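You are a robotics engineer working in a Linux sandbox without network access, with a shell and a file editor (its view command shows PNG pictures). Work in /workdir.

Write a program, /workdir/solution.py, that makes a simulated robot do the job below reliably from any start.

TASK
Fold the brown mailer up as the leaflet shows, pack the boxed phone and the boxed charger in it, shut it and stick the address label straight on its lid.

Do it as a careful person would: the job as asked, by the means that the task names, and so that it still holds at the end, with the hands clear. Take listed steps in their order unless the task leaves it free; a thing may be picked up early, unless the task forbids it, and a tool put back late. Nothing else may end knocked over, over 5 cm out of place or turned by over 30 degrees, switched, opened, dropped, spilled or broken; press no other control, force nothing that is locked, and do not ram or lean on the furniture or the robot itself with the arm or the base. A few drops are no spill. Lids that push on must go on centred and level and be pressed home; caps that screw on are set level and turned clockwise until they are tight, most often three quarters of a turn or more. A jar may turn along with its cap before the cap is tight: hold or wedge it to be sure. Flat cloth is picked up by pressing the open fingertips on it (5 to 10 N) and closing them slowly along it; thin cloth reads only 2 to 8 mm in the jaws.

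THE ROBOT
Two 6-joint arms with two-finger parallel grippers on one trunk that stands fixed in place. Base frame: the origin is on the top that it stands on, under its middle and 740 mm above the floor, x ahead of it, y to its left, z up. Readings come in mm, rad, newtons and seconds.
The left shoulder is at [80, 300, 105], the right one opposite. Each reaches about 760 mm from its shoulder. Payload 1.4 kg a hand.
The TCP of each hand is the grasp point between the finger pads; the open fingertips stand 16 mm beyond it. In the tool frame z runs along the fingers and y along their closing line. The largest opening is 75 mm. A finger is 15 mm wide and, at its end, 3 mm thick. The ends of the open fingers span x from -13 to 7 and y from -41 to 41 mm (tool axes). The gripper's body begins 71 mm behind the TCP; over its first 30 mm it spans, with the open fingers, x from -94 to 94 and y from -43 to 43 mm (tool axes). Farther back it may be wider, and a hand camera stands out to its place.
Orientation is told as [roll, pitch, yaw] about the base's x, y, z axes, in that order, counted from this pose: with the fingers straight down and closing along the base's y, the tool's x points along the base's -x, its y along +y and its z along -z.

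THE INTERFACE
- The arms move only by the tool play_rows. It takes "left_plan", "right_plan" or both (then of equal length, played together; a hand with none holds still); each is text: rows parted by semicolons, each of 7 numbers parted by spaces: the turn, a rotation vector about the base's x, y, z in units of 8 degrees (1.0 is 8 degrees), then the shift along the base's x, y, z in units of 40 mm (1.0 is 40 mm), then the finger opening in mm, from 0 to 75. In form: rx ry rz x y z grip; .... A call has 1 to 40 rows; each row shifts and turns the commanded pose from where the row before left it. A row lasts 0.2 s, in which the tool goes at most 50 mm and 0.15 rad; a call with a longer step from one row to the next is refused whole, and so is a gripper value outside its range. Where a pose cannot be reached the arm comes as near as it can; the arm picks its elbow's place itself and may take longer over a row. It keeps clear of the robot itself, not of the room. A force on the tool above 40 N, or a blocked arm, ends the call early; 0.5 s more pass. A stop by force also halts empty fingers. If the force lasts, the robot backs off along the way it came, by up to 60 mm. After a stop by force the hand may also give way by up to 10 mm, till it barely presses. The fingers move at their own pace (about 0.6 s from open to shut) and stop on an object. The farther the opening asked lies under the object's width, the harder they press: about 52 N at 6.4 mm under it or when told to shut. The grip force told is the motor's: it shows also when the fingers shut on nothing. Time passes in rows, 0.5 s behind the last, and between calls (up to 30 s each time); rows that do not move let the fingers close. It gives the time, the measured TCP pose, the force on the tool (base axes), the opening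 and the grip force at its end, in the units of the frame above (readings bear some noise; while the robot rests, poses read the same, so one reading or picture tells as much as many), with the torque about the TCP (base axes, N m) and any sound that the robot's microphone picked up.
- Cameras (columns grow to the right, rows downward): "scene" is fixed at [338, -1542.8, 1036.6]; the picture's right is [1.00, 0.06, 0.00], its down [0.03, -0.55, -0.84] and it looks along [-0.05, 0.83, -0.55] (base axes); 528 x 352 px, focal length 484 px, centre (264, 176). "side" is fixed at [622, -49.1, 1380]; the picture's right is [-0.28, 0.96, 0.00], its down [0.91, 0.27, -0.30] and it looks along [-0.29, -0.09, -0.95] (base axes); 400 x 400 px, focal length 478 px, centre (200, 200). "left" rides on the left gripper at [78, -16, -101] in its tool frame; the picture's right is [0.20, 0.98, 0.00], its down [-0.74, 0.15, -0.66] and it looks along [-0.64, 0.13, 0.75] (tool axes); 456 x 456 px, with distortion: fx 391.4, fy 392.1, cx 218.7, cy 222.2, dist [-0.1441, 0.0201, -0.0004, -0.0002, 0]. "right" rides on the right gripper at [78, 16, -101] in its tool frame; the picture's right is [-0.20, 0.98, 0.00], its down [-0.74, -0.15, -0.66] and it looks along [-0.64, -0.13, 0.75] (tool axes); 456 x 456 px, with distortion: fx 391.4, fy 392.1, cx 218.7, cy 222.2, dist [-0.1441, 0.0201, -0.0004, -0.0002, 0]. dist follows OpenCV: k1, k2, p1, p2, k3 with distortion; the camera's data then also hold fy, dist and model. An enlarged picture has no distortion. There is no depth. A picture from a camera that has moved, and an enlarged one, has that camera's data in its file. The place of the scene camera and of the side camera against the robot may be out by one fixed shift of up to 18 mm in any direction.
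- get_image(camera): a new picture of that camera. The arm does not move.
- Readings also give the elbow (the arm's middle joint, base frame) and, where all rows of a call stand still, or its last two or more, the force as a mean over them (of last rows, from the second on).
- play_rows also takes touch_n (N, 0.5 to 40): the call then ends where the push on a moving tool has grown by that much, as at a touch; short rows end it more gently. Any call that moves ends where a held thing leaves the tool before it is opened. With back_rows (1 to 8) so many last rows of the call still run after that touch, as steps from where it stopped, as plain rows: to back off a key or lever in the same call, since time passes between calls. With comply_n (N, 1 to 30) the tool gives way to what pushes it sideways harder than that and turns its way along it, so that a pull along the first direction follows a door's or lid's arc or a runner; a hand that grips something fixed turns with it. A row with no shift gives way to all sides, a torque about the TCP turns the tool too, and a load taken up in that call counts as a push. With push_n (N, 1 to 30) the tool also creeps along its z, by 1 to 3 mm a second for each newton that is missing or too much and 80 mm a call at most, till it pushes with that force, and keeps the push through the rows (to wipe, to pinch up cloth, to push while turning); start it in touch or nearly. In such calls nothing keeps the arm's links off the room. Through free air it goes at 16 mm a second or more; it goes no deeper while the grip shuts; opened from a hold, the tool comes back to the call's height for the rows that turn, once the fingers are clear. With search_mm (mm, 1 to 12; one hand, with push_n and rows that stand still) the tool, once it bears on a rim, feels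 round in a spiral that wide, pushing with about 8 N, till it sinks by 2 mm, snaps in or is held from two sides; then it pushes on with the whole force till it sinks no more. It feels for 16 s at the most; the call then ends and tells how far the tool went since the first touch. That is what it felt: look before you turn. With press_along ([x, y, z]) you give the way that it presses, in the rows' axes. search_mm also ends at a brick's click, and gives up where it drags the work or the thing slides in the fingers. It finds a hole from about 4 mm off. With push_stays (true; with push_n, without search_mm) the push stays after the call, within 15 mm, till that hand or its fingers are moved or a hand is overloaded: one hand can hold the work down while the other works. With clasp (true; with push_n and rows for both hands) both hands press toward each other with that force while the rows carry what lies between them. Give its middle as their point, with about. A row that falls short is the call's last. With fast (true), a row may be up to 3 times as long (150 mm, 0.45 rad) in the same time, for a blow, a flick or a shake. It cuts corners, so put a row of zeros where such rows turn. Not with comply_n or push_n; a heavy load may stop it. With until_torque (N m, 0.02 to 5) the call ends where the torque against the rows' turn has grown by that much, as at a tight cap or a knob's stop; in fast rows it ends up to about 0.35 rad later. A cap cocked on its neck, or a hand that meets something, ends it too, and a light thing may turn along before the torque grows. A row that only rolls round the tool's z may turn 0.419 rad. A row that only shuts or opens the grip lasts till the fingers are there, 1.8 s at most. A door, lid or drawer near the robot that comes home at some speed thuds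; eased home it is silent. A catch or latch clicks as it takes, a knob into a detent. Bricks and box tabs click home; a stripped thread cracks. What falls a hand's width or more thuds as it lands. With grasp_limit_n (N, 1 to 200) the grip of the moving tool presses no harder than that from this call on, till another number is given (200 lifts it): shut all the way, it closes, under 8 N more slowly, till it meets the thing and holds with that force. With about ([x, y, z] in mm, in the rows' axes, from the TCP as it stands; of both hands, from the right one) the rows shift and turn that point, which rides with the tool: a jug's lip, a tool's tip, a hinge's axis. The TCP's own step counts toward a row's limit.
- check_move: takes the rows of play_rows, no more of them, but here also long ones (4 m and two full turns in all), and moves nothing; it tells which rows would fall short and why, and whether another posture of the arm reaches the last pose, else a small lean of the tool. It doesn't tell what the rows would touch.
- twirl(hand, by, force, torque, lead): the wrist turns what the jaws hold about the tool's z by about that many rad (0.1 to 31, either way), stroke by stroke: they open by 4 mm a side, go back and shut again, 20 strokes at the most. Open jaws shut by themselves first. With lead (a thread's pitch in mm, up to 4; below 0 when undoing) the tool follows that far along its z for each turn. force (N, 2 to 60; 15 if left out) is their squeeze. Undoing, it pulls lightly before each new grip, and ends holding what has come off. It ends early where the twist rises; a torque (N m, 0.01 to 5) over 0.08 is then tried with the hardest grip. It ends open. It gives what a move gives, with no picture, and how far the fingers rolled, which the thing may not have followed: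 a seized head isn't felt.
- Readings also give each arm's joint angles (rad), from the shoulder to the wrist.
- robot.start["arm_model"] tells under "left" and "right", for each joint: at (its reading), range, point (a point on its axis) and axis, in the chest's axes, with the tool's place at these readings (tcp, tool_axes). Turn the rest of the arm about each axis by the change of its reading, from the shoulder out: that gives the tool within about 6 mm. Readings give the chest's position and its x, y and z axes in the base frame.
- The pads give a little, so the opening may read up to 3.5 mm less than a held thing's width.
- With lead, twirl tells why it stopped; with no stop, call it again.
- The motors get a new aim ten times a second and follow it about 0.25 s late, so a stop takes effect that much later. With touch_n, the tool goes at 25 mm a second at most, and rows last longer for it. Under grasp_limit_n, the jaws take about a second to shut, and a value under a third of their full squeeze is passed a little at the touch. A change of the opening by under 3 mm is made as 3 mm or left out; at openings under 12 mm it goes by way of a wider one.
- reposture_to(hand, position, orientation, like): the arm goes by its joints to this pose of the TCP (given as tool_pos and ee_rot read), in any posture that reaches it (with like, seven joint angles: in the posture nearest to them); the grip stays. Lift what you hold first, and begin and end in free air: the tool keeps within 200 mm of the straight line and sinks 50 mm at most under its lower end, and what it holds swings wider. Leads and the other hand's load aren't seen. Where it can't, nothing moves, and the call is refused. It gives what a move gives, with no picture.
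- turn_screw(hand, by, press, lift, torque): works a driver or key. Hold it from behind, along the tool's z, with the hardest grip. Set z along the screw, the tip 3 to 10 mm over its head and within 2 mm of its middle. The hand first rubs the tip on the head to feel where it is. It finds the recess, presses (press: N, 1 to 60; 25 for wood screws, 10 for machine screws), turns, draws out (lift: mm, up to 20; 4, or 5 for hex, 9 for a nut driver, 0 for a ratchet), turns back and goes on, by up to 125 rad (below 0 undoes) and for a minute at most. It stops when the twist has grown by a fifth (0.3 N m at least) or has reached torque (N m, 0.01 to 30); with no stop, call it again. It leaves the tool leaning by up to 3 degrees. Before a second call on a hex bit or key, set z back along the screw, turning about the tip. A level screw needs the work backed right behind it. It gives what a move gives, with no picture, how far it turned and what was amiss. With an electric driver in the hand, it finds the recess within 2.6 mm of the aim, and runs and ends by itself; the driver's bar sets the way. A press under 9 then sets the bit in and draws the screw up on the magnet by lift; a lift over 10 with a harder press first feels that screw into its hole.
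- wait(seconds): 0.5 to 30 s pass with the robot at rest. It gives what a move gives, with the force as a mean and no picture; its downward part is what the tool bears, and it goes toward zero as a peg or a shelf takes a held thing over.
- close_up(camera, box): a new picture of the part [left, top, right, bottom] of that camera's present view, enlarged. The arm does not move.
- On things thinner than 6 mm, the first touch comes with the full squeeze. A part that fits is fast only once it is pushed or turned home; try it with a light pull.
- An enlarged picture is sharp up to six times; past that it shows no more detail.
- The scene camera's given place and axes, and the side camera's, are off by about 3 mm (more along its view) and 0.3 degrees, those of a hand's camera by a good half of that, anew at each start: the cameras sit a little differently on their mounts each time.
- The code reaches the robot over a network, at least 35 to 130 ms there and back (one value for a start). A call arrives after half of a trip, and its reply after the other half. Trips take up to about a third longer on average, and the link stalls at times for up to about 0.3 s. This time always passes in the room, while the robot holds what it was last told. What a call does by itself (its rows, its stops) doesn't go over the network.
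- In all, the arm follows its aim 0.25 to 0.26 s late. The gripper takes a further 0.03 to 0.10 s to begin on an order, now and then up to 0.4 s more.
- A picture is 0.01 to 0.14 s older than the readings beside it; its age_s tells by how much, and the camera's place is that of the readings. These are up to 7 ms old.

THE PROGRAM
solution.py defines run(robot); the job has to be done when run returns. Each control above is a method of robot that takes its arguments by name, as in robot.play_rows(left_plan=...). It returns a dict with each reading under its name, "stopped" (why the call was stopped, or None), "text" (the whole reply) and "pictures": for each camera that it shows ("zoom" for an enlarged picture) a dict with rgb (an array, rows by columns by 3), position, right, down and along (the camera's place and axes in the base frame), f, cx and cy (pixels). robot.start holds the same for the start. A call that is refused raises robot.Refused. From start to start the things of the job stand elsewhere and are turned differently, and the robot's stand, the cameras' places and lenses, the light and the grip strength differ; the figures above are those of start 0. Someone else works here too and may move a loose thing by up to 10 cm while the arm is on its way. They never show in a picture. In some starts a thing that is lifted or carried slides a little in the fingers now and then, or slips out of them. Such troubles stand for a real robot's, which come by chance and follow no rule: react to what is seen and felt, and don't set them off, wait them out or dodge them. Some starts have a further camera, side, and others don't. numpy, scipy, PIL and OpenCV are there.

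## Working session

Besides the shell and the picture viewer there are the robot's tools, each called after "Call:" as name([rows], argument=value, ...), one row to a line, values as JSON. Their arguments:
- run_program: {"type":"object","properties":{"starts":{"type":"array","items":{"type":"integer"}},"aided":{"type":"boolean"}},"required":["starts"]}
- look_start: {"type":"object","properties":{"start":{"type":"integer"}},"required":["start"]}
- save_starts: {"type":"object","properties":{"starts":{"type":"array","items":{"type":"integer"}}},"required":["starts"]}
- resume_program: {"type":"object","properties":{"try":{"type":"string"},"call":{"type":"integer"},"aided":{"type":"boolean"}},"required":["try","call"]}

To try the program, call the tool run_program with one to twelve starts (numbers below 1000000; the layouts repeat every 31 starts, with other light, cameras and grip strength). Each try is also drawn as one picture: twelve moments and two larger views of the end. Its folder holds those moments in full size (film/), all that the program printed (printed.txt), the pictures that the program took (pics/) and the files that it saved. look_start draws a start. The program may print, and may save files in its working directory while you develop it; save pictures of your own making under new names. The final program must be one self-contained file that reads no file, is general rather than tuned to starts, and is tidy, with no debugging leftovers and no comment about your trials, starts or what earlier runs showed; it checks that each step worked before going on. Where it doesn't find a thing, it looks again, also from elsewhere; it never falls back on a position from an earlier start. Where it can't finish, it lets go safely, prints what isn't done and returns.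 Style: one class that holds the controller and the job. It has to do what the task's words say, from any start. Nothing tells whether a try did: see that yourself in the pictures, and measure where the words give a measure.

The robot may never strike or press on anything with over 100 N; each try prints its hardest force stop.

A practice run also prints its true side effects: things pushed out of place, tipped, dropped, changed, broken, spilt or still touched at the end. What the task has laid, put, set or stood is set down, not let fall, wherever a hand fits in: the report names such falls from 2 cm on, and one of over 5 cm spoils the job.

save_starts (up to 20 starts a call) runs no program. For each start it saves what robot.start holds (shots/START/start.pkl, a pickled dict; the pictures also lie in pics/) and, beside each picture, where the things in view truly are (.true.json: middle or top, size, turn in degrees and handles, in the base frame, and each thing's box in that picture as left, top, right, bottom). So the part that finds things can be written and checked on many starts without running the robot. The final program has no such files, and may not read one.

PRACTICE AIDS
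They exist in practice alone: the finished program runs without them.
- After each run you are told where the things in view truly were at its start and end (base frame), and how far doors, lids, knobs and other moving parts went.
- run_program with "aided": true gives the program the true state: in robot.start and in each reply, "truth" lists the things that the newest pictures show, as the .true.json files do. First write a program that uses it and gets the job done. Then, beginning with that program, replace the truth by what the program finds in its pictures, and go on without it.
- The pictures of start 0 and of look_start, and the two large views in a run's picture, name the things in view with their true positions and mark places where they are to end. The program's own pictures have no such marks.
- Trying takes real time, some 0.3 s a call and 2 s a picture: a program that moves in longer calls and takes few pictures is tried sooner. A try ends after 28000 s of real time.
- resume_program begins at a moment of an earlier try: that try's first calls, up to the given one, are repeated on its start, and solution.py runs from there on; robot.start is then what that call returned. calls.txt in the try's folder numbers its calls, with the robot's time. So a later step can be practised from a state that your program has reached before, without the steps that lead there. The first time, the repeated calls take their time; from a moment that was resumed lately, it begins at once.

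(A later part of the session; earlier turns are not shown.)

```bash
cd /workdir && cat src/f_place.py src/h_job.py
```

```text
    # ---------------------------------------------------------------- choosing a way and a place

    def overhang(self, at, targets, margin):
        """The cost of a stop below the table's top that isn't well beyond its edge."""
        return short_of(apply(targets, at.point)[..., 0] - self.edge, margin + 11) ** 2 / 4 * (at.place[2] < 0)

    def screen(self, option, hand, boxes, margin):
        """Roughly what a way would cost a hand with the mailer at each of many poses."""
        worst, hold = np.zeros(len(boxes)), option.hold

        def judge(hand, at, choices, costs, skip):
            live = np.flatnonzero(worst < HOPELESS)
            targets = boxes[live, None] @ choices
            costs = costs + short_of(self.solve(hand, targets)[1], margin) ** 2
            best = targets[np.arange(len(live)), costs.argmin(1)]
            costs = costs.min(1) + self.overhang(at, best, margin)
            hopeful = costs < HOPELESS
            blocks = self.surroundings(boxes[live[hopeful]], at.folds, {*PANELS} - {'lid', 'flap'} | {*skip})
            balls = self.balls_at(hand, best[hopeful], at.opening)[:, 5::2]
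            costs[hopeful] += (short_of(gaps(balls, blocks), margin - 6) ** 2).sum(-1) / 4
            worst[live] = np.maximum(worst[live], costs)

        for at in option.stops[2::2] + option.stops[:2]:
            turns = np.unique(np.vstack([(0, 0, 0), np.diag(at.give), -np.diag(at.give)]), axis=0)
            judge(hand, at, tip_pose(at.axes @ rotation(turns), at.place, at.point), turns.any(1), option.skip)
        if hold:
            axes = hold.axes[::1 + 4 * (len(hold.axes) > 40)]
            judge(OTHER[hand], stop(hold.spot, None, folds=option.stops[hold.start].folds), tip_pose(axes, hold.spot),
                  15 + 15 * axes[:, 2, 2], hold.skip)
        return worst + option.cost

    def plan(self, hand, stops, skip, box, margin):
        """The poses of a hand's stops, each turned from its wished axes no more than it must be, and their costs."""
        poses, costs = [], []
        for at in stops:
            blocks, change = self.surroundings(box, at.folds, skip), np.zeros(3)
            turns = np.unique(grid(*[(-1, 0, 1)] * 3) * np.minimum(at.give, 20), axis=0)
            for size in (0, 1, 0.7, 0.35, 0.15):
                changes = change + size * turns[:None if size else 1]
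                targets = box @ tip_pose(at.axes @ rotation(changes), at.place, at.point)
                cost = (self.trouble(hand, targets, blocks, at.opening, None, margin)
                        + ((changes / np.maximum(at.give, 1e-6)) ** 2).sum(1))
                change = changes[cost.argmin()]
                if cost.min() < 0.05:
                    break
            poses.append(targets[cost.argmin()])
            costs.append(cost.min() + self.overhang(at, poses[-1], margin))
        return np.array(poses), np.array(costs)

    def plan_hold(self, task, margin):
        """The other hand's pose that holds the mailer best and is clear of the work, and its cost."""
        hold, hand = task.way.hold, OTHER[task.hand]
        offsets = np.unique(grid((-1, 0, 1), (-1, -0.5, 0, 0.5, 1), [0]) * hold.play, axis=0)
        poses = task.box @ tip_pose(hold.axes[:, None], hold.spot + offsets).reshape(-1, 4, 4)
        costs = np.add.outer(15 + 15 * hold.axes[:, 2, 2], (norm(offsets) / 35) ** 2).ravel()
        costs += (short_of(self.solve(hand, poses)[1], margin + 3) ** 2
                  + short_of(self.solve(hand, backed(poses, 60))[1], 3) ** 2
                  + short_of(self.edge - apply(poses, TIP)[:, 0], 20 * bool(hold.force)) ** 2)
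        worst = np.zeros(len(poses))
        for k in range(hold.start, len(task.poses)):
            live = np.argsort(costs + worst)[:max(40, 400 >> k - hold.start)]
            poses, costs, worst, at = poses[live], costs[live], worst[live], task.way.stops[k]
            blocks = self.surroundings(task.box, at.folds, hold.skip)
            busy = self.balls_at(task.hand, task.poses[k], at.opening)
            worst = np.maximum(worst, self.trouble(hand, poses, blocks, 0, busy, margin)
                               + (short_of(gaps(self.balls_at(hand, poses)[:, 8:22], blocks), 14) ** 2).sum(-1) / 40)
        best = np.argmin(costs + worst)
        return poses[best], costs[best] + worst[best]

    def best_task(self, ways, box, margin):
        """The cheapest of some ways with the mailer at a pose, planned for both hands."""
        options = [(option, hand) for option in ways for hand in option.hands]
        rough, best = [self.screen(*option, box[None], margin)[0] for option in options], Record(cost=np.inf)
        for k in np.argsort(rough)[:4]:
            if rough[k] < min(HOPELESS, best.cost - 1):
                option, hand = options[k]
                poses, costs = self.plan(hand, option.stops, option.skip, box, margin)
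                task = Record(way=option, hand=hand, box=box, poses=poses, hold=None, cost=option.cost + costs.max())
                if option.hold and task.cost < HOPELESS:
                    task.hold, cost = self.plan_hold(task, margin)
                    task.cost += cost
                best = min(best, task, key=lambda task: task.cost)
        return best

    def outlook(self, ways, boxes, margin):
        return np.min([self.screen(option, hand, boxes, margin) for option in ways for hand in option.hands]
                      + [np.full(len(boxes), np.inf)], 0)

    def leeway(self, boxes):
        """How far the mailer at each pose is from the things around it, and from tipping over the table's edge."""
        points = self.mailer_points(WORLD)[::3]
        stands = [block(shift(foot), (-50, -50, 8), (50, 50, 400)) for foot in (
            (0, 0, 0), *[self.arms[hand].foot for hand in HANDS])]
        low = vec(*np.moveaxis(apply(boxes, points), -1, 0), 0)
        return np.min([gaps(low, np.array(self.room_blocks()[3:])).min(-1),
                       gaps(low[:, points[:, 2] > 12], np.array(stands)).min(-1, initial=99),
                       self.edge - 40 - apply(boxes, points.mean(0))[:, 0]], 0)

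    def places(self, yaws):
        """Poses where the mailer may lie, turned by these angles; the first is the present one. Also their leeway."""
        x, y, yaw = grid(np.arange(-195, 200, 15), np.arange(-540, 541, 30), yaws).T
        boxes = flat_pose(x + self.box[0, 3], y + self.box[1, 3], yaw + yaw_of(self.box))
        order = np.argsort(norm(vec(x, y, yaw)))
        within = (boxes[order, 0, 3] > 205) & (abs(boxes[order, 1, 3]) < 420) & (boxes[order, 0, 3] < self.edge)
        boxes = boxes[order[within | (order == order[0])]]
        leeway = np.concatenate([self.leeway(part) for part in np.array_split(boxes, 20)])
        free = leeway > min(3, leeway[0] - 1)
        return boxes[free], leeway[free]

    def pinchable(self):
        return self.folds['front'] > 50 and self.folds['lid'] < 25

    def grips(self):
        """Ways to take the mailer along, each with its hands' poses in the mailer's frame.

        One hand pinches the front wall once that stands. Else one presses on the mailer, or two where it is to turn.
        """
        if self.pinchable():
            side, along, lean = grid(SIDES, (-25, 25, 55), (0, 14, 28)).T
            poses = tip_pose(tool_axes(90 * side, lean), vec(66.4 + 35 * cos(self.folds['front']), side * along, 36.5))
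            return [{hand: grip} for hand in HANDS for grip in poses]
        all_axes, left = tool_axes(*grid(range(0, 360, 45), (0, 16, 32)).T), np.sign(self.box[1, 1])
        if self.folds['lid'] > 80:
            return [{hand: tip_pose(axes, vec(0, 0, 72))} for hand in HANDS for axes in all_axes]
        return [{hand: tip_pose(axes, vec(x, 125 * left * OUTWARD[hand] * (len(hands) - 1), 8)) for hand in hands}
                for hands in [*zip(HANDS), *[HANDS] * (self.folds['back'] < 20)] for x in (-40, 40) for axes in all_axes]

    def carries(self):
        """Where the mailer can be brought, at what cost, and a function that brings it to one of these places."""
        boxes, leeway = self.places(range(-180, 180, 10) if self.pinchable() else range(-50, 51, 10))
        count, yaws = len(boxes), yaw_of(boxes)
        spots = vec(boxes[:, 0, 3] / 15, boxes[:, 1, 3] / 30, 5.73 * cos(yaws), 5.73 * sin(yaws))
        first, second = cKDTree(spots).query_pairs(1.75, output_type='ndarray').T
        lengths = (norm(spots[first] - spots[second]) / (12 if self.pinchable() else 4)
                   + (short_of(leeway[first] + leeway[second], 36) / 25) ** 2)
        blocks = self.surroundings(boxes, skip=set(PANELS) - ({'lid', 'flap'} if self.folds['lid'] < 80 else {'floor'}))
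        grips, edges = [None, *self.grips()], []
        for layer, hands in enumerate(grips[1:], 1):
            able = np.ones(count, bool)
            for hand, grip in hands.items():
                able &= (self.solve(hand, boxes @ grip)[1] > 6) & (self.solve(hand, boxes @ backed(grip, 45))[1] > 2)
                able[able] = gaps(self.balls_at(hand, boxes[able] @ grip)[:, 5::2], blocks[able]).min(-1) > 8
                able &= apply(boxes @ grip, TIP)[:, 0] < self.edge - 25 + 130 * self.pinchable()
            turning = self.pinchable() or len(hands) > 1
            both, here = able[first] & able[second] & (turning | (abs(yaws[first] - yaws[second]) < 1)), np.flatnonzero(able)
            edges += [vec(count * layer + first[both], count * layer + second[both], lengths[both]),
                      vec(here, count * layer + here, 3.5 + len(hands) / 2 + 2 * grip[2, 2])]
        starts, ends, lengths = np.concatenate(edges).T
        graph = csr_matrix((lengths, (starts.astype(int), ends.astype(int))), (count * len(grips),) * 2)
        costs, before = dijkstra(graph, False, 0, return_predecessors=True)

        def bring(node):
            path = [node]
            while path[0]:
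                path.insert(0, before[path[0]])
            for layer, nodes in groupby(path, lambda node: node // count):
                if layer and not self.carry(grips[layer], boxes[np.array([*nodes]) % count]):
                    break

        return boxes, costs[:count] + (short_of(leeway, 20) / 10) ** 2, bring

    def find_place(self, ways, later, limit):
        """A function that brings the mailer to where a step and those after it go best; None if none beats `limit`."""
        boxes, costs, bring = self.carries()
        nodes, own = np.flatnonzero(costs[1:] < limit) + 1, np.full(len(boxes), np.inf)
        own[nodes] = self.outlook(ways, boxes[nodes], 9)
        nodes = np.flatnonzero(own < HOPELESS)
        costs[nodes] += self.prospect(later, boxes[nodes], 9)
        hopes, best = costs + own, None
        for _ in range(25):
            node = hopes.argmin()
            if hopes[node] > limit - 1:
                break
            cost = self.best_task(ways, boxes[node], 8).cost
            if cost < HOPELESS and cost + costs[node] < limit:
                best, limit = partial(bring, node), cost + costs[node]
            unlike = norm(vec(*(boxes - boxes[node])[:, :2, 3].T / 40, wrap(yaw_of(boxes) - yaw_of(boxes[node])) / 14))
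            hopes += np.clip(cost - own[node], 0, 20) * np.exp(-unlike ** 2)
            hopes[node] = np.inf
        return best

    def prospect(self, later, boxes, margin):
        """What it costs that later steps go badly, or not at all, with the mailer at each pose."""
        return sum(np.minimum(step.weight, self.outlook(step.ways(), boxes, margin) / 2) for step in later)

    # ---------------------------------------------------------------- doing a task

    def make_room(self, hand, poses, blocks=None):
        """Park the other hand clear of where this one is about to go."""
        balls = self.balls_at(hand, np.array([self.tool(hand), *poses]), 40).reshape(-1, 4)
        self.park(OTHER[hand], self.mailer_points()[::12], blocks, balls)

    def set_hold(self, task):
        hand = OTHER[task.hand]
        self.travel(hand, backed(task.hold, 60), 0)
        require(self.move(hand, task.hold, step=10), 'the holding hand was stopped')
        if task.way.hold.force:
            self.press(hand, task.way.hold.force)

    def follow(self, task):
        """Take a hand through its stops. Where it is stopped, it goes back the way it came."""
        hand, stops, hold = task.hand, task.way.stops, task.way.hold
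        if hold and not hold.start:
            self.set_hold(task)
        else:
            self.make_room(hand, task.poses)
        self.travel(hand, task.poses[0], stops[0].opening)
        first, openings = 1, [at.opening for at in stops]
        for end, at in enumerate(stops[1:], 2):
            if not (at.firm or at.then or end == len(stops) or stops[end].firm):
                continue
            poses, grips = task.poses[first:end], openings[first:end]
            if not (self.strain(hand, poses[0], at.firm, grips) if at.firm else
                    self.move(hand, *poses, grip=grips, step=8)):
                reached = first + norm((poses - self.tool(hand))[:, :3, 3]).argmin()
                self.move(hand, *task.poses[reached - 1::-1], grip=openings[reached - 1::-1], step=8)
                break
            if at.then:
                at.then(task)
            first = end
        else:
            self.folds.update(task.way.result)
        if hold and norm((self.tool(OTHER[hand]) - task.hold)[:3, 3]) < 40:
            self.withdraw(OTHER[hand], 60)

    def pause(self, seconds):
        return lambda task: self.wait(seconds)

    def carry(self, grips, boxes):
        """Slide the mailer through poses by some hands' grips, and return whether it came to the last."""
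        for hand, grip in grips.items():
            if hand == next(iter(grips)):
                self.make_room(hand, boxes[::2] @ grip, self.surroundings(boxes[::2]).reshape(-1, 4, 4))
            self.travel(hand, self.box @ backed(grip, 45), 40 * self.pinchable())
        poses = np.array([self.box, *boxes[1:]]) @ grip
        if all(self.move(hand, self.box @ grip) for hand, grip in grips.items()):
            if self.pinchable():
                self.move(hand, grip=0)
                self.move(hand, *raised(poses, 7), poses[-1], step=9)
            else:
                pressed = {'push_n': 11, 'press_along': [0, 0, -1], 'step': 5, 'both': len(grips) > 1}
                self.move(hand, *poses[[0] * 7], *poses, **pressed)
                self.nudge(hand, self.lag(hand) * (1, 1, 0), rest=2, **pressed)
            box = self.tool(hand) @ inverse(grip)
            self.box = flat_pose(*box[:2, 3], yaw_of(box))
        for hand in grips:
            self.move(hand, grip=30 * self.pinchable())
            self.withdraw(hand, 50)
        self.look()
        return norm((self.box - boxes[-1])[:2, 3]) < 20 and abs(wrap(yaw_of(self.box) - yaw_of(boxes[-1]))) < 10

    # ---------------------------------------------------------------- packing and labelling

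    def best_grasp(self, name, hand, grasps, opening):
        """Which of some grasps on a thing suits a hand best, and its cost; the earlier ones are preferred."""
        blocks = np.array(self.room_blocks([name]))
        costs = self.trouble(hand, self.things[name] @ grasps, blocks, opening, margin=4) + np.arange(len(grasps)) / 4
        return grasps[costs.argmin()], costs.min()

    def pack_ways(self, name):
        """Set a boxed thing across the mailer's floor, or on the phone."""
        base, width = CARD + SIZES['phone'][2] * (name != 'phone'), SIZES[name][1]
        for hand, lean in product(HANDS, (0, -10, 10, -20, 20, 30)):
            along, end = grid((10, 0, 20, -10), SIDES).T
            grasp, cost = self.best_grasp(name, hand, tip_pose(tool_axes(90 - 90 * end, lean), vec(along * end, 0, 5)), 75)
            along = abs(apply(grasp, TIP)[0]) * np.sign(apply(grasp, TIP)[0] * grasp[0, 0])
            for side in SIDES[:2 * (cost < GOOD)]:
                def at(height, give, opening=width - 6, then=None):
                    return stop((5, side * (along + 5), height), tool_axes(90 * side, lean), give,
                                opening=opening, then=then)
                stops = [at(95, (10, 12, 0)), at(62, (4, 6, 0)), at(base + 8, (0, 0, 0), then=partial(self.set_down, name)),
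                         at(base + 28, (2, 3, 0), width + 12), at(80, (10, 12, 0), width + 12)]
                yield way(stops, cost=cost + abs(lean) / 14, hands=[hand], grasp=grasp)

    def pick_up(self, name, task):
        """Take a boxed thing by its long sides, and return whether it is held."""
        hand, grasp, width = task.hand, task.way.grasp, SIZES[name][1]
        for _ in range(3):
            goal = self.things[name] @ grasp
            above = raised(backed(goal, 25), 25)
            self.make_room(hand, [above])
            self.travel(hand, above, 75)
            self.look_at(name, hand)
            if norm((self.things[name] @ grasp - goal)[:3, 3]) < 12:
                break
        goal = self.things[name] @ grasp
        if self.move(hand, backed(goal, 25), goal, step=8) and self.strain(hand, goal, 8, within=1.5):
            self.move(hand, grip=width - 6, rest=2)
        held = abs(self.opening(hand) - width + 1) < 4
        self.move(hand, backed(goal, 25), raised(above, 10), grip=None if held else 75, step=8)
        if held:
            ends = np.outer(np.linspace(-0.5, 0.5, 5), (SIZES[name][0] - width / 2, 0, 0)) + (0, 0, 9)
            self.load[hand] = vec(*apply(inverse(grasp), ends).T, width / 2)
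            del self.things[name]
        return held

    def set_down(self, name, task):
        self.move(task.hand, rest=3, push_n=3, press_along=[0, 0, -1])
        if abs(self.opening(task.hand) - SIZES[name][1] + 1) < 4:
            self.packed.append(name)
        self.move(task.hand, grip=SIZES[name][1] + 12)
        self.load[task.hand] = self.load[task.hand][:0]

    def pack(self, name, task):
        if self.pick_up(name, task):
            self.follow(task)

    def label_ways(self):
        """Lay the label on the lid from the end that the fingers hold; the other hand sticks it down."""
        for hand, side, slant in product(HANDS, SIDES, (0, 20)):
            def grasp(tilt, height):
                axes = rotation((0, 0, -side * slant)) @ axes_along(vec(0, side * cos(tilt), -sin(tilt)), (-1, 0, 0))
                return tip_pose(axes, vec(36, -16 * side, height), (0, 0, 16))

            taken, cost = self.best_grasp('label', hand, np.array([grasp(tilt, 73) for tilt in range(25, 50, 5)]), 26)
            for tilt, yaw in product((28, 40), (0, 180)[:2 * (cost < 2 * GOOD)]):
                frame = flat_pose(0, 20, yaw) @ shift((0, 0, 66))

                def at(x, y, z, give=(0, 0, 0), **more):
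                    target = frame @ shift((x, -side * y, z)) @ grasp(tilt, 6)
                    return stop(apply(target, TIP), target[:3, :3], give, **more)

                hang = 46 * sin(tilt)
                stops = [at(0, 0, 75, (15, 15, 15)), at(0, 0, hang + 8, firm=8), at(0, 0, hang - 8, firm=8),
                         at(0, 2, 0, firm=8, then=self.stick), at(0, 2, 5, opening=12, firm=1),
                         at(24, 32, 11, opening=12, firm=1), at(24, 32, 35, (10, 10, 10), opening=12)]
                hold = brace(apply(frame, (-18, 8 * side, 4)), (6, 6), force=5, skip=['lid'], start=3)
                yield way(stops, ['lid'], hold, cost + tilt / 14 - 2 + slant / 20, hands=[hand], grasp=taken)

    def stick(self, task):
        self.set_hold(task)
        self.packed.append('label')
        self.load[task.hand] = self.load[task.hand][:0]

    def label(self, task):
        """Pinch the label where it overhangs the feeder, peel it off, and lay it on."""
        hand, grasp = task.hand, task.way.grasp
        aside = shift(vec(25, np.copysign(25, grasp[1, 3]), 5)) @ grasp
        self.make_room(hand, [self.things['label'] @ aside])
        self.travel(hand, self.things['label'] @ aside, 30)
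        self.look_at('label', hand)
        frame = self.things.pop('label')
        self.move(hand, frame @ grasp, step=6)
        self.strain(hand, frame @ grasp, 8, within=1)
        self.move(hand, grip=0, rest=2)
        self.move(hand, *frame @ shift([(5, 0, 12), (5, 0, 27), (15, 0, 47), (35, 0, 70)]) @ grasp, step=4)
        self.load[hand] = vec(*apply(inverse(grasp), [(-20, 0, 70), (15, 0, 70)]).T, 38)
        self.follow(task)

    # ---------------------------------------------------------------- the job

    def stages(self):
        """The steps in their order; those of one stage are best done with the mailer in one place."""
        def step(name, ways, done, run=self.follow, weight=5):
            return Record(name=name, ways=lambda: list(ways()), done=done, run=run, weight=weight)

        def fold(name, ways, hinge, least, weight=5):
            return step(name, ways, lambda: self.folds[hinge] > least, weight=weight)

        yield [fold('raise the front wall', self.front_ways, 'front', 50)]
        yield [fold('raise the back wall', self.back_ways, 'back', 45),
               *[fold(f'crease the {WALLS[end]} wall', partial(self.crease_ways, end), WALLS[end], 81, 3 + 2 * end)
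                 for end in (-1, 1)]]
        boxes, costs, _ = self.carries()
        for side in sorted(SIDES, key=lambda side: min(costs + self.outlook([*self.side_ways(side)], boxes, 9))):
            yield [*[fold('fold an ear in', partial(self.ear_ways, end, side), (WALLS[end] + ' ear', side), 75)
                     for end in SIDES], fold('roll a side wall in', partial(self.side_ways, side), ('inner', side), 80, 9)]
        yield [fold('fold the flap', self.flap_ways, 'flap', 55),
               *[fold('fold a wing', partial(self.wing_ways, side), ('wing', side), 80) for side in SIDES]]
        yield [*[step(f'pack the {name}', partial(self.pack_ways, name), partial(self.packed.count, name),
                      partial(self.pack, name), 9) for name in ('phone', 'charger')],
               fold('shut the lid', self.shut_ways, 'lid', 82, 12),
               step('stick the label on', self.label_ways, partial(self.packed.count, 'label'), self.label, 20)]

    def carry_out(self, step, later):
        """Do a step until it is seen to be done, moving the mailer first where that helps."""
        tries, moves = 0, 0
        while not step.done():
            require(tries < 3, 'it failed three times')
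            ways = step.ways()
            task = self.best_task(ways, self.box, 5)
            cost = task.cost + np.sum(self.prospect(later, self.box[None], 5))
            bring = cost > GOOD * (1 + moves) and moves < 5 and self.find_place(ways, later, min(cost, 2 * HOPELESS))
            if bring:
                moves += 1
                bring()
                continue
            require(task.cost < HOPELESS, 'the arms find no way to do it')
            tries += 1
            self.heard = ''
            step.run(task)
            self.look()

    def work(self):
        self.survey()
        for stage in self.stages():
            for k, step in enumerate(stage):
                self.carry_out(step, [later for later in stage[k + 1:] if not later.done()])
```

```bash
cd /workdir && cat src/c_plan.py src/d_see.py src/e_find.py src/e_look.py
```

```text
    # ---------------------------------------------------------------- keeping clear

    def balls(self, hand, target, joints, opening):
        """The hand and its arm as balls; the first four are the ends of the fingers."""
        arm = self.arms[hand]
        parts = np.vstack([np.repeat(FINGER, 2, 0), PALM, vec(*HAND_CAMERA) * [1, -OUTWARD[hand], 1, 1],
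                           self.load[hand]])
        finger = np.r_[np.tile(SIDES, len(FINGER)), np.zeros(len(parts) - 2 * len(FINGER))]
        parts[finger < 0, 1] *= -1
        spread = np.multiply.outer(opening, finger / 2)[..., None] * target[..., None, :3, 1]
        lift, bend, pitch = np.moveaxis(np.exp(-1j * np.cumsum((joints - arm.at)[..., 1:4, None], -2)), -2, 0)
        shoulder, elbow, knuckle, wrist = arm.plane
        upper, fore = (elbow - shoulder) * lift, (knuckle - elbow) * bend
        spots = shoulder + np.concatenate([upper * np.linspace(0, 1, 5), upper + fore * np.linspace(0.06 + 0.2j, 1, 6),
                                           upper + fore + (wrist - knuckle + vec(0, 62)) * pitch], -1)
        level = spots.real * np.exp(1j * arm.sense[0] * joints[..., :1])
        centres = np.concatenate([apply(target, parts[:, :3]) + spread,
                                  arm.foot + vec(level.real, level.imag, spots.imag)], -2)
        return vec(*np.moveaxis(centres, -1, 0), np.r_[parts[:, 3], np.full(spots.shape[-1], 40.0)])

    def balls_at(self, hand, target, opening=0.0):
        return self.balls(hand, target, self.solve(hand, target)[0], opening)

    def balls_now(self, hand):
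        return self.balls(hand, self.tool(hand), self.joints(hand), self.opening(hand))

    def room_blocks(self, skip=()):
        """The table, the robot's pole, all that lies behind and beside the robot, and the things on the table."""
        blocks = [block(WORLD, (-500, -1500, -60), (min(self.edge, 900), 1500, 0)),
                  block(WORLD, (-50, -50, 0), (50, 50, 900)), block(WORLD, (-500, -1500, 0), (-60, 1500, 500)),
                  block(WORLD, (-500, self.wall - 8, -300), (1500, 1500, 900))]
        if not self.things:
            return blocks + [block(WORLD, (170, -1500, 0), (900, 1500, SIZES['feeder'][2]))]
        return blocks + [block(frame, np.multiply(SIZES[name], (-0.5, -0.5, 0)), np.multiply(SIZES[name], (0.5, 0.5, 1)))
                         for name, frame in self.things.items() if name not in skip]

    def surroundings(self, box=None, folds=None, skip=()):
        """The room's blocks and the mailer's panels, as they are or as they will be."""
        box, blocks = self.box if box is None else box, self.room_blocks(skip)
        for name, panel in panel_poses({**self.folds, **(folds or {})}).items():
            if name not in skip and box is not None:
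                low, high = np.min(PANELS[name][3], 0), np.max(PANELS[name][3], 0) - (25 * (name[0] == 'wing'), 0)
                blocks.append(block(box @ panel, (*low, 0), (*high, CARD)))
        return np.stack(np.broadcast_arrays(*blocks, WORLD if box is None else box)[:-1], -3)

    def trouble(self, hand, target, blocks, opening=0.0, other=None, margin=5.0):
        """Zero where the arm reaches a pose with room to spare, and the greater the less it does."""
        joints, room = self.solve(hand, target)
        balls = self.balls(hand, target, joints, opening)
        trouble = short_of(room, margin) ** 2 + (short_of(gaps(balls[..., 4:, :], blocks), margin) ** 2).sum(-1) / 4
        return trouble if other is None else trouble + short_of(apart(balls, other), margin + 4) ** 2 / 4

    def route(self, hand, first, last, blocks, opening):
        """Poses through free air from one pose to another, along which every joint turns evenly; None if none."""
        weight, (low, high) = np.degrees(vec(7, 7, 6, 4, 3.5, 2)), self.arms[hand].range
        ends, other = np.clip(self.solve(hand, np.array([first, last]))[0], low, high), self.balls_now(OTHER[hand])

        def steps(a, b, size):
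            return np.linspace(a, b, int(norm((b - a) * weight) / size) + 2)[1:]

        def clearance(joints):
            balls = self.balls(hand, self.forward(hand, joints), joints, opening)
            return np.min([gaps(balls, blocks).min(-1), apart(balls, other) + 8, 6 * self.unfolded(joints)], 0)

        def free(a, b, margin):
            joints = steps(a, b, 18)
            near_ends = (end_gaps - 2 + 0.1 * norm((joints[:, None] - ends) * weight)).min(1)
            return (clearance(joints) >= np.minimum(margin, near_ends)).all()

        def sample():
            lifted = shift(vec(*self.random.normal(0, 60, 2), self.random.uniform(0, 220))) @ between(
                first, last, np.clip(self.random.uniform(-0.3, 1.3), 0, 1))
            spread = self.random.normal(0, self.random.choice([0.1, 0.3, 0.6]), 6)
            return np.clip(self.solve(hand, lifted)[0] + spread, low + 0.07, high - 0.07)

        def search(margin, tries):
            if free(*ends, margin):
                return list(ends)
            trees = [[[end]] for end in ends]
            for _ in range(tries):
                joints, reached = sample(), []
                for tree in trees:
                    way = tree[norm((np.array([way[-1] for way in tree]) - joints) * weight).argmin()]
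                    for end in (joints, steps(way[-1], joints, 90)[0]):
                        if free(way[-1], end, margin):
                            tree.append(way + [end])
                            reached += [tree[-1]] * (end is joints)
                            break
                if len(reached) == 2:
                    return shorten(reached[0] + reached[1][-2::-1], margin)
            return None

        def shorten(way, margin):
            for _ in range(4):
                way = way[:1] + [q for a, b in zip(way, way[1:]) for q in steps(a, b, 90)]
                short, k = way[:1], 0
                while k < len(way) - 1:
                    k = next(n for n in range(len(way) - 1, k, -1) if n == k + 1 or free(way[k], way[n], margin))
                    short.append(way[k])
                way = short[::-1]
            return way

        end_gaps = clearance(ends)
        way = search(24, 150) or search(12, 300) or search(4, 400)
        return way and [*self.forward(hand, np.vstack([steps(a, b, 42) for a, b in zip(way, way[1:])]))[:-1], last]

    def travel(self, hand, goal, grip=None, blocks=None):
        """Move a hand through free air, and make up for what the arm falls short."""
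        self.anchor(hand)
        opening = self.grip[hand] if grip is None else grip
        path = self.route(hand, self.aim[hand], goal, self.surroundings() if blocks is None else blocks, opening)
        require(path, f'the {hand} arm finds no free way')
        require(self.move(hand, *path, grip=grip, step=45), f'the {hand} arm was stopped on its way')
        self.anchor(hand)
        if norm(self.tip(hand) - apply(goal, TIP)) > 2.5:
            self.move(hand, goal)

    # ---------------------------------------------------------------- pictures

    def view(self, camera, picture):
        """A picture as the logarithms of its colours, at twice its size and blank where the robot is in the way."""
        rgb, focal, centre = picture['rgb'], vec(picture['f'], picture.get('fy', picture['f'])), vec(picture['cx'], picture['cy'])
        if 'dist' in picture:
            lens = np.array([[focal[0], 0, centre[0]], [0, focal[1], centre[1]], [0, 0, 1]])
            rgb = cv2.undistort(rgb, lens, np.array(picture['dist'], float))
        colour = cv2.resize(np.log(cv2.GaussianBlur(rgb.astype(np.float32), (0, 0), 0.7) + 6), None, fx=2, fy=2)
        view = Record(camera=camera, colour=colour, focal=2 * focal, centre=2 * centre, given=eye_of(picture),
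                      joints=self.joints(camera) if camera in HANDS else None)
        view.eye = self.eye(view)
        pixels = grid(*[np.arange(4, size, 8) for size in colour.shape[:2]])[:, ::-1]
        rays = rotate(view.eye, vec(*((pixels - view.centre) / view.focal).T, 1))
        stands = [(-z / 4, 0, z, 50 if z < 60 else 25) for z in range(0, 900, 30)]
        stands += [(*self.arms[hand].foot[:2], z, 42) for hand in HANDS for z in (10, 60, 110)]
        robot = hidden(view.eye[:3, 3], rays, np.vstack([stands, *map(self.balls_now, HANDS)]))
        robot = robot.reshape(len(range(4, len(colour), 8)), -1).astype(np.uint8)
        colour[cv2.resize(robot, colour.shape[1::-1], interpolation=cv2.INTER_NEAREST) > 0] = np.nan
        colour[[0, -1]] = colour[:, [0, -1]] = np.nan
        return view

    def eye(self, view):
        """Where the camera of a view truly stood."""
        if view.camera not in HANDS:
            return view.given @ from_six(self.errors[view.camera, 'fixed camera'])
        return self.correction(view.camera, view.joints) @ view.given @ from_six(self.errors[view.camera, 'hand camera'])

    def snap(self, camera):
        return self.view(camera, self.robot.get_image(camera=camera)['pictures'][camera])

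    def zoom(self, camera, points, margin=30.0):
        """An enlarged view of some points by a fixed camera."""
        picture = self.cameras[camera]
        size = np.array(picture['rgb'].shape[1::-1])
        local = apply(inverse(eye_of(picture)), points)
        pixels = picture['f'] * local[:, :2] / local[:, 2:] + (picture['cx'], picture['cy'])
        share = ((np.ptp(pixels, axis=0) / 2 + picture['f'] * margin / local[:, 2].mean()) / size).max()
        half = size * np.clip(share, 1 / 12, 1 / 2)
        middle = np.clip((pixels.min(0) + pixels.max(0)) / 2, half, size - half)
        reply = self.robot.close_up(camera=camera, box=[int(k) for k in (*middle - half, *middle + half)])
        return self.view(camera, reply['pictures']['zoom'])

    def park(self, hand, points, blocks=None, balls=None):
        """Take a hand to where it hides the least of some points from the fixed cameras, clear of blocks and balls."""
        heading, radius, height = grid(np.arange(-10, 100, 15) * OUTWARD[hand], (190, 250, 320), (170, 230, 290)).T
        places = self.arms[hand].foot + vec(radius * cos(heading), radius * sin(heading), height)
        axes = tool_axes(heading + 180, (radius + 1.6 * height - 470) / 7)
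        poses = np.array([self.tool(hand), *tip_pose(axes, places)])
        joints = self.solve(hand, poses)[0]
        shade = [hidden(eye, points - eye, self.balls(hand, poses, joints, self.grip[hand])).mean(-1)
                 for eye in (eye_of(self.cameras[camera])[:3, 3] for camera in self.fixed_cameras)]
        trouble = self.trouble(hand, poses, self.surroundings() if blocks is None else blocks, self.grip[hand],
                               self.balls_now(OTHER[hand]) if balls is None else balls, 15)
        best = np.argmin(np.dot((20, 10)[:len(shade)], shade) + norm(joints - joints[0]) / 2 + trouble / 20)
        if best:
            self.travel(hand, poses[best])

    # ---------------------------------------------------------------- outlines

    @staticmethod
    def flat_sheet():
        """Points on the edges of all panels, and a map of which panel lies at each half millimetre of the blank."""
        chart, edges = np.full((1300, 1300), 255, np.uint8), []
        for panel, (*_, corners) in enumerate(PANELS.values()):
            cv2.fillPoly(chart, [np.int32(2 * np.array(corners)[:, ::-1] + 650)], panel)
            edges += [(*point, *way, panel) for point, way in zip(*along_lines([*corners, corners[0]], 5))]
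        edges = np.array(edges)
        return Record(chart=chart, points=edges[:, :3], ways=edges[:, 3:6], panel=edges[:, 6].astype(int))

    def mailer_points(self, box=None, folds=None):
        panels = np.array(list(panel_poses({**self.folds, **(folds or {})}).values()))[self.sheet.panel]
        return apply(self.box if box is None else box, rotate(panels, self.sheet.points) + panels[:, :3, 3])

    def mailer_outline(self, view, box, folds):
        """The edges of the faces that a camera sees, with their insides to the left."""
        sheet, eye = self.sheet, view.eye[:3, 3]
        panels = box @ np.array(list(panel_poses(folds).values()))
        eyes = apply(inverse(panels), eye)
        facing = np.sign(eyes[sheet.panel, 2])
        own = panels[sheet.panel]
        points = rotate(own, sheet.points + np.cross(sheet.ways, WORLD[2, :3]) + vec(0, 0, CARD * (facing > 0))) + own[:, :3, 3]
        ways, sight = rotate(own, sheet.ways) * facing[:, None], unit(points - eye)

        def depths(probes):
            """How far behind each probe every panel lies in the line of sight; infinite where it does not."""
            rays = apply(inverse(panels), probes) - eyes[:, None]
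            part = (CARD / 2 - eyes[:, None, 2]) / (rays[..., 2] + 1e-9)
            x, y = np.moveaxis(np.clip(2 * (eyes[:, None] + part[..., None] * rays) + 650, 0, 1299).astype(int), -1, 0)[:2]
            return np.where(sheet.chart[x, y] == np.arange(len(panels))[:, None], (part - 1) * norm(probes - eye), np.inf)

        across = unit(np.cross(sight, ways))
        within, beyond = depths(points - 1.5 * across), depths(points + 3 * across).min(0)
        within[sheet.panel, np.arange(len(points))] = np.inf
        seen = (within.min(0) > -1) & (beyond > 8)
        return Record(points=points, ways=ways, seen=seen, tint=BROWN * np.isinf(beyond)[:, None],
                      shade=np.isfinite(beyond) / 0.3)

    @staticmethod
    def thing_outline(name, frame, spacing=5.0):
        lines = [(*point, *way, *tint) for corners, tint in LOOKS[name]
                 for point, way in zip(*along_lines(corners, spacing))]
        points, ways, tint = np.split(np.array(lines), 3, 1)
        return Record(points=apply(frame, points + vec(0, 0, SIZES[name][2])), ways=rotate(frame, ways), tint=tint,
                      seen=np.ones(len(lines), bool), shade=np.zeros(len(lines)))

    @staticmethod
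    def edge_outline(*corners):
        points, ways = along_lines(corners, 8)
        return Record(points=points, ways=ways, tint=np.tile(CREAM, (len(points), 1)), seen=np.ones(len(points), bool),
                      shade=np.zeros(len(points)))

    # ---------------------------------------------------------------- matching outlines to pictures

    @staticmethod
    def project(view, points):
        local = apply(inverse(view.eye), points)
        scale = view.focal / np.maximum(local[..., 2:], 1)
        return scale * local[..., :2] + view.centre, scale

    def contrast(self, view, outline, offsets, span, motion=WORLD):
        """How well the colours step across an outline shifted outward by each offset; NaN where it isn't seen.

        Also returns the outline's pixels and the pixel step of one millimetre outward.
        """
        points = apply(motion, outline.points)
        pixels, scale = self.project(view, points)
        ahead = unit(self.project(view, apply(motion, outline.points + outline.ways))[0] - pixels)
        outward = scale * vec(-ahead[..., 1], ahead[..., 0])
        colours = []
        for side in (-1, 1):
            spots = pixels[..., None, :] + outward[..., None, :] * (
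                np.array(offsets)[:, None] + side * np.maximum(span, 3 / scale[..., None, :1]))
            spots = np.clip(spots, 0, np.subtract(view.colour.shape[1::-1], 1)).astype(int)
            colours.append(view.colour[spots[..., 1], spots[..., 0]])
        step = colours[0] - colours[1]
        strength = (step * outline.tint[:, None]).sum(-1) + outline.shade[:, None] * abs(step @ BRIGHT)
        return np.where(outline.seen[:, None], strength, np.nan), pixels, outward

    def support(self, views, outline, slack=2.0):
        """The contrast, from 0 to 1, at each point of an outline that one of the views shows."""
        offsets = np.linspace(-slack, slack, 5)
        found = np.concatenate([self.contrast(view, outline(view), offsets, 2.0)[0].max(1) for view in views])
        return np.clip(found[np.isfinite(found)], 0, 1)

    def search(self, views, outline, motions, span):
        """The motion that takes an outline to where the views show it best."""
        scores = np.zeros(len(motions))
        for view in views:
            edges = outline(view)
            few = np.flatnonzero(edges.seen & (edges.shade == 0))
            edges = Record(**{key: part[few[::1 + len(few) // 60]] for key, part in vars(edges).items()})
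            for first in range(0, len(motions), 2000):
                strength = self.contrast(view, edges, [0], span, motions[first:first + 2000])[0]
                scores[first:first + 2000] += np.nansum(np.clip(strength, -0.5, 1) - 0.2, (1, 2))
        return motions[scores.argmax()]

    def fit(self, views, outline, spread, reaches):
        """The change, of about the given spread, that lays `outline(view, change)` on the edges in the views.

        Also returns how much the edges tell about it, as the inverse of its covariance.
        """
        change, prior = np.zeros(len(spread)), np.diag(np.asarray(spread, float) ** -2)
        for reach in reaches:
            slopes, misses, weights = [], [], []
            offsets = np.linspace(-reach, reach, 1 + 2 * min(30, int(2 * reach)))
            for view in views:
                strength, pixels, outward = self.contrast(view, outline(view, change), offsets, max(1.5, reach / 8))
                best = (np.nan_to_num(strength) * np.exp(-0.5 * (offsets / reach) ** 2)).argmax(1)
                peak = strength[np.arange(len(best)), best]
                found = (peak > 0.35) & (np.isfinite(strength).mean(1) > 0.6)
                moved = [self.project(view, outline(view, change + 0.2 * way).points)[0] for way in np.eye(len(change))]
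                slopes.append((((moved - pixels) * outward).sum(-1) / 0.2 / (outward ** 2).sum(-1).clip(1e-9)).T[found])
                misses.append(offsets[best][found])
                weights.append(np.minimum(peak[found], 1))
            slope, miss, weight = map(np.concatenate, (slopes, misses, weights))
            step = np.zeros(len(change))
            for width in np.geomspace(reach, max(1, reach / 5), 6):
                trust = weight / (1 + ((miss - slope @ step) / width) ** 2) / max(2, reach / 2) ** 2
                information = slope.T @ (slope * trust[:, None])
                step = np.linalg.solve(information + prior, slope.T @ (trust * miss) - prior @ change)
            change = change + step
        return change, information

    # ---------------------------------------------------------------- finding things

    def find_blank(self, view):
        """Take the flat blank to be where a view shows it, and return whether it does."""
        self.box = flat_pose(250, 0, 0)
        for xs, ys, yaws, span in ((range(-120, 140, 20), range(-480, 500, 20), range(0, 360, 8), 16),
                                   (range(-18, 19, 6), range(-18, 19, 6), range(-8, 9, 2), 6)):
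            motions = self.box @ flat_pose(*grid(xs, ys, yaws).T) @ inverse(self.box)
            self.box = self.search([view], lambda _: self.mailer_outline(view, self.box, {}), motions, span) @ self.box
        support = self.support([view], lambda _: self.mailer_outline(view, self.box, {}), 6)
        return len(support) > 100 and support.mean() > 0.5

    def sight(self, view, reaches):
        """The mailer's pose in a camera's frame, and the weights that its six numbers deserve."""
        seen = inverse(view.eye) @ self.box
        spread = (3, 3, 3, 12, 12, 12) if view.camera in HANDS else (0.4, 0.4, 1, 12, 12, 12)
        change, information = self.fit(
            [view], lambda _, change: self.mailer_outline(view, view.eye @ from_six(change) @ seen, self.folds),
            spread, reaches)
        seen = from_six(change) @ seen
        support = self.support([view], lambda _: self.mailer_outline(view, view.eye @ seen, self.folds))
        doubt = np.linalg.inv(information + 1e-4 * np.eye(6)) + np.diag(np.repeat((0.1, 0.6), 3) ** 2)
        return seen, np.linalg.cholesky(np.linalg.inv(doubt)).T * (len(support) > 40 and support.mean() > 0.6)

    def calibrate(self, views, reaches):
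        """Find the errors of the arms and the cameras, and the mailer's pose, that agree best with the views."""
        sights = [self.sight(view, reaches) for view in views]
        box, doubts = self.box, [DOUBTS[kind] for _, kind in self.errors]

        def misses(numbers):
            self.box = box @ flat_pose(*numbers[:3])
            self.errors = dict(zip(self.errors, numbers[3:].reshape(-1, 6)))
            shifts = [rotate(eye_of(self.cameras[name]), self.errors[name, 'fixed camera'][3:])
                      for name in self.fixed_cameras]
            seen = [weights @ six_numbers(inverse(self.eye(view)) @ self.box @ inverse(place))
                    for view, (place, weights) in zip(views, sights)]
            return np.concatenate([*[miss / (1 + miss @ miss / 20) ** 0.25 for miss in seen], numbers[:3] / 100,
                                   numbers[3:] / np.ravel(doubts), (shifts[0] - shifts[-1]) / 6])

        misses(least_squares(misses, np.concatenate([(0, 0, 0), *self.errors.values()]), max_nfev=6).x)
        for view in views:
            view.eye = self.eye(view)
        return [view for view, (_, weights) in zip(views, sights) if weights.any()]

    def viewpoints(self, hand, points, count):
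        """Unlike postures well over the table, in which a hand's camera sees many of some points."""
        x, y, z, camera, lean, roll = self.random.uniform((-100, -330, 95, 0, -45, -50), (230, 330, 240, 360, 40, 50),
                                                          (30000, 6)).T
        poses = tip_pose(tool_axes(camera, lean, roll), self.box[:3, 3] + vec(x, y, z))
        poses = poses[(self.solve(hand, poses)[1] > 10) & (norm(poses[:, :2, 3] - self.arms[hand].foot[:2]) > 240)][:2000]
        poses = poses[self.trouble(hand, poses, self.surroundings(), 0, self.balls_now(OTHER[hand]), 10) == 0]
        local = apply(inverse(poses @ self.hand_camera[hand]), points)
        x, y = np.moveaxis(local[..., :2] / np.maximum(local[..., 2:], 1), -1, 0)
        worth = np.minimum(0.7, ((abs(x) < 0.52) & (y > -0.52) & (y < 0.3) & (local[..., 2] < 550)).mean(1))
        joints, chosen, unlike = self.solve(hand, poses)[0], [], np.full(len(poses), 3.0)
        for _ in range(count):
            chosen.append(np.argmax(worth ** 1.5 * unlike))
            unlike = np.minimum(unlike, norm((joints - joints[chosen[-1]]) * (2, 2, 2, 1.5, 1.5, 0.5)))
        return poses[sorted(chosen, key=lambda k: joints[k, 5])]

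    def find_edge(self, views, ends, way, distances):
        """How far from a line, in the given direction, the views show an edge of the table; None if they don't."""
        way = vec(*way, 0)
        far = self.search(views, lambda _: self.edge_outline(*ends), shift(np.outer(distances, way)), 6)[:3, 3] @ way

        def outline(_, change=(0,)):
            return self.edge_outline(*(ends + (far + change[0]) * way[:2]))

        far += self.fit(views, outline, [10], (8, 4))[0][0]
        support = self.support(views, outline, 8)
        return far if len(support) > 15 and support.mean() > 0.6 else None

    def find_table(self, views):
        """Find the table's front edge, and its left end, where the wall stands."""
        self.edge = self.find_edge(views, [(0, -650), (0, self.wall)], (1, 0), range(250, 600, 4)) or self.edge
        self.wall = self.find_edge(views, [(min(self.edge, 600), 0), (-50, 0)], (0, 1), range(400, 1000, 4)) or self.wall

    def find_thing(self, name, views, near=None):
        """Look for a thing on the whole table, or near a pose. Returns whether the views show it."""
        frame = WORLD if near is None else near
        sweeps = [(range(40, 460, 12), range(-850, 620, 12), range(0, 360, 18), 9) if near is None else
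                  (range(-130, 131, 10), range(-130, 131, 10), range(0, 360, 12), 8),
                  (range(-12, 13, 3), range(-12, 13, 3), range(-16, 17, 4), 4)]
        for xs, ys, yaws, span in sweeps:
            motions = frame @ flat_pose(*grid(xs, ys, yaws).T) @ inverse(frame)
            frame = self.search(views, lambda _: self.thing_outline(name, frame, 16), motions, span) @ frame
        frame = frame @ flat_pose(*self.fit(
            views, lambda _, change: self.thing_outline(name, frame @ flat_pose(*change)), (6, 6, 6), (6, 3))[0])
        support = self.support(views, lambda _: self.thing_outline(name, frame), 3)
        found = len(support) > 30 and support.mean() > 0.65
        if found:
            self.things[name] = frame
            if name == 'label':
                self.things['feeder'] = frame @ shift((-LABEL_ON_FEEDER, 0, 0))
        return found

    def survey(self):
        """Find the blank, learn the arms' and the cameras' errors from it, and find the table's edge and the things."""
        views = [self.view(camera, picture) for camera, picture in self.cameras.items()]
        require(any(self.find_blank(view) for view in views if view.camera not in HANDS), 'the mailer was not found')
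        points = self.mailer_points()[::6]
        self.find_table(views)
        for hand in HANDS:
            self.park(hand, points)
        close = [self.zoom(camera, points) for camera in self.fixed_cameras]
        for hand in HANDS:
            for viewpoint in self.viewpoints(hand, points, 8):
                self.travel(hand, viewpoint, 0)
                close.append(self.snap(hand))
            self.park(hand, points)
        self.calibrate(close, (30, 20, 12, 6, 3))
        self.calibrate(close, (10, 5, 3))
        views += [self.snap(camera) for camera in self.fixed_cameras]
        for view in views:
            view.eye = self.eye(view)
        self.find_table(views + close)
        for name in LOOKS:
            self.find_thing(name, [view for view in views if view.camera not in HANDS])

    def look(self):
        points = self.mailer_points()[::6]
        for hand in HANDS:
            self.park(hand, points)
        views = [self.zoom(camera, points) for camera in self.fixed_cameras]

    def look_at(self, name, hand):
        views = [self.snap(hand)]
```

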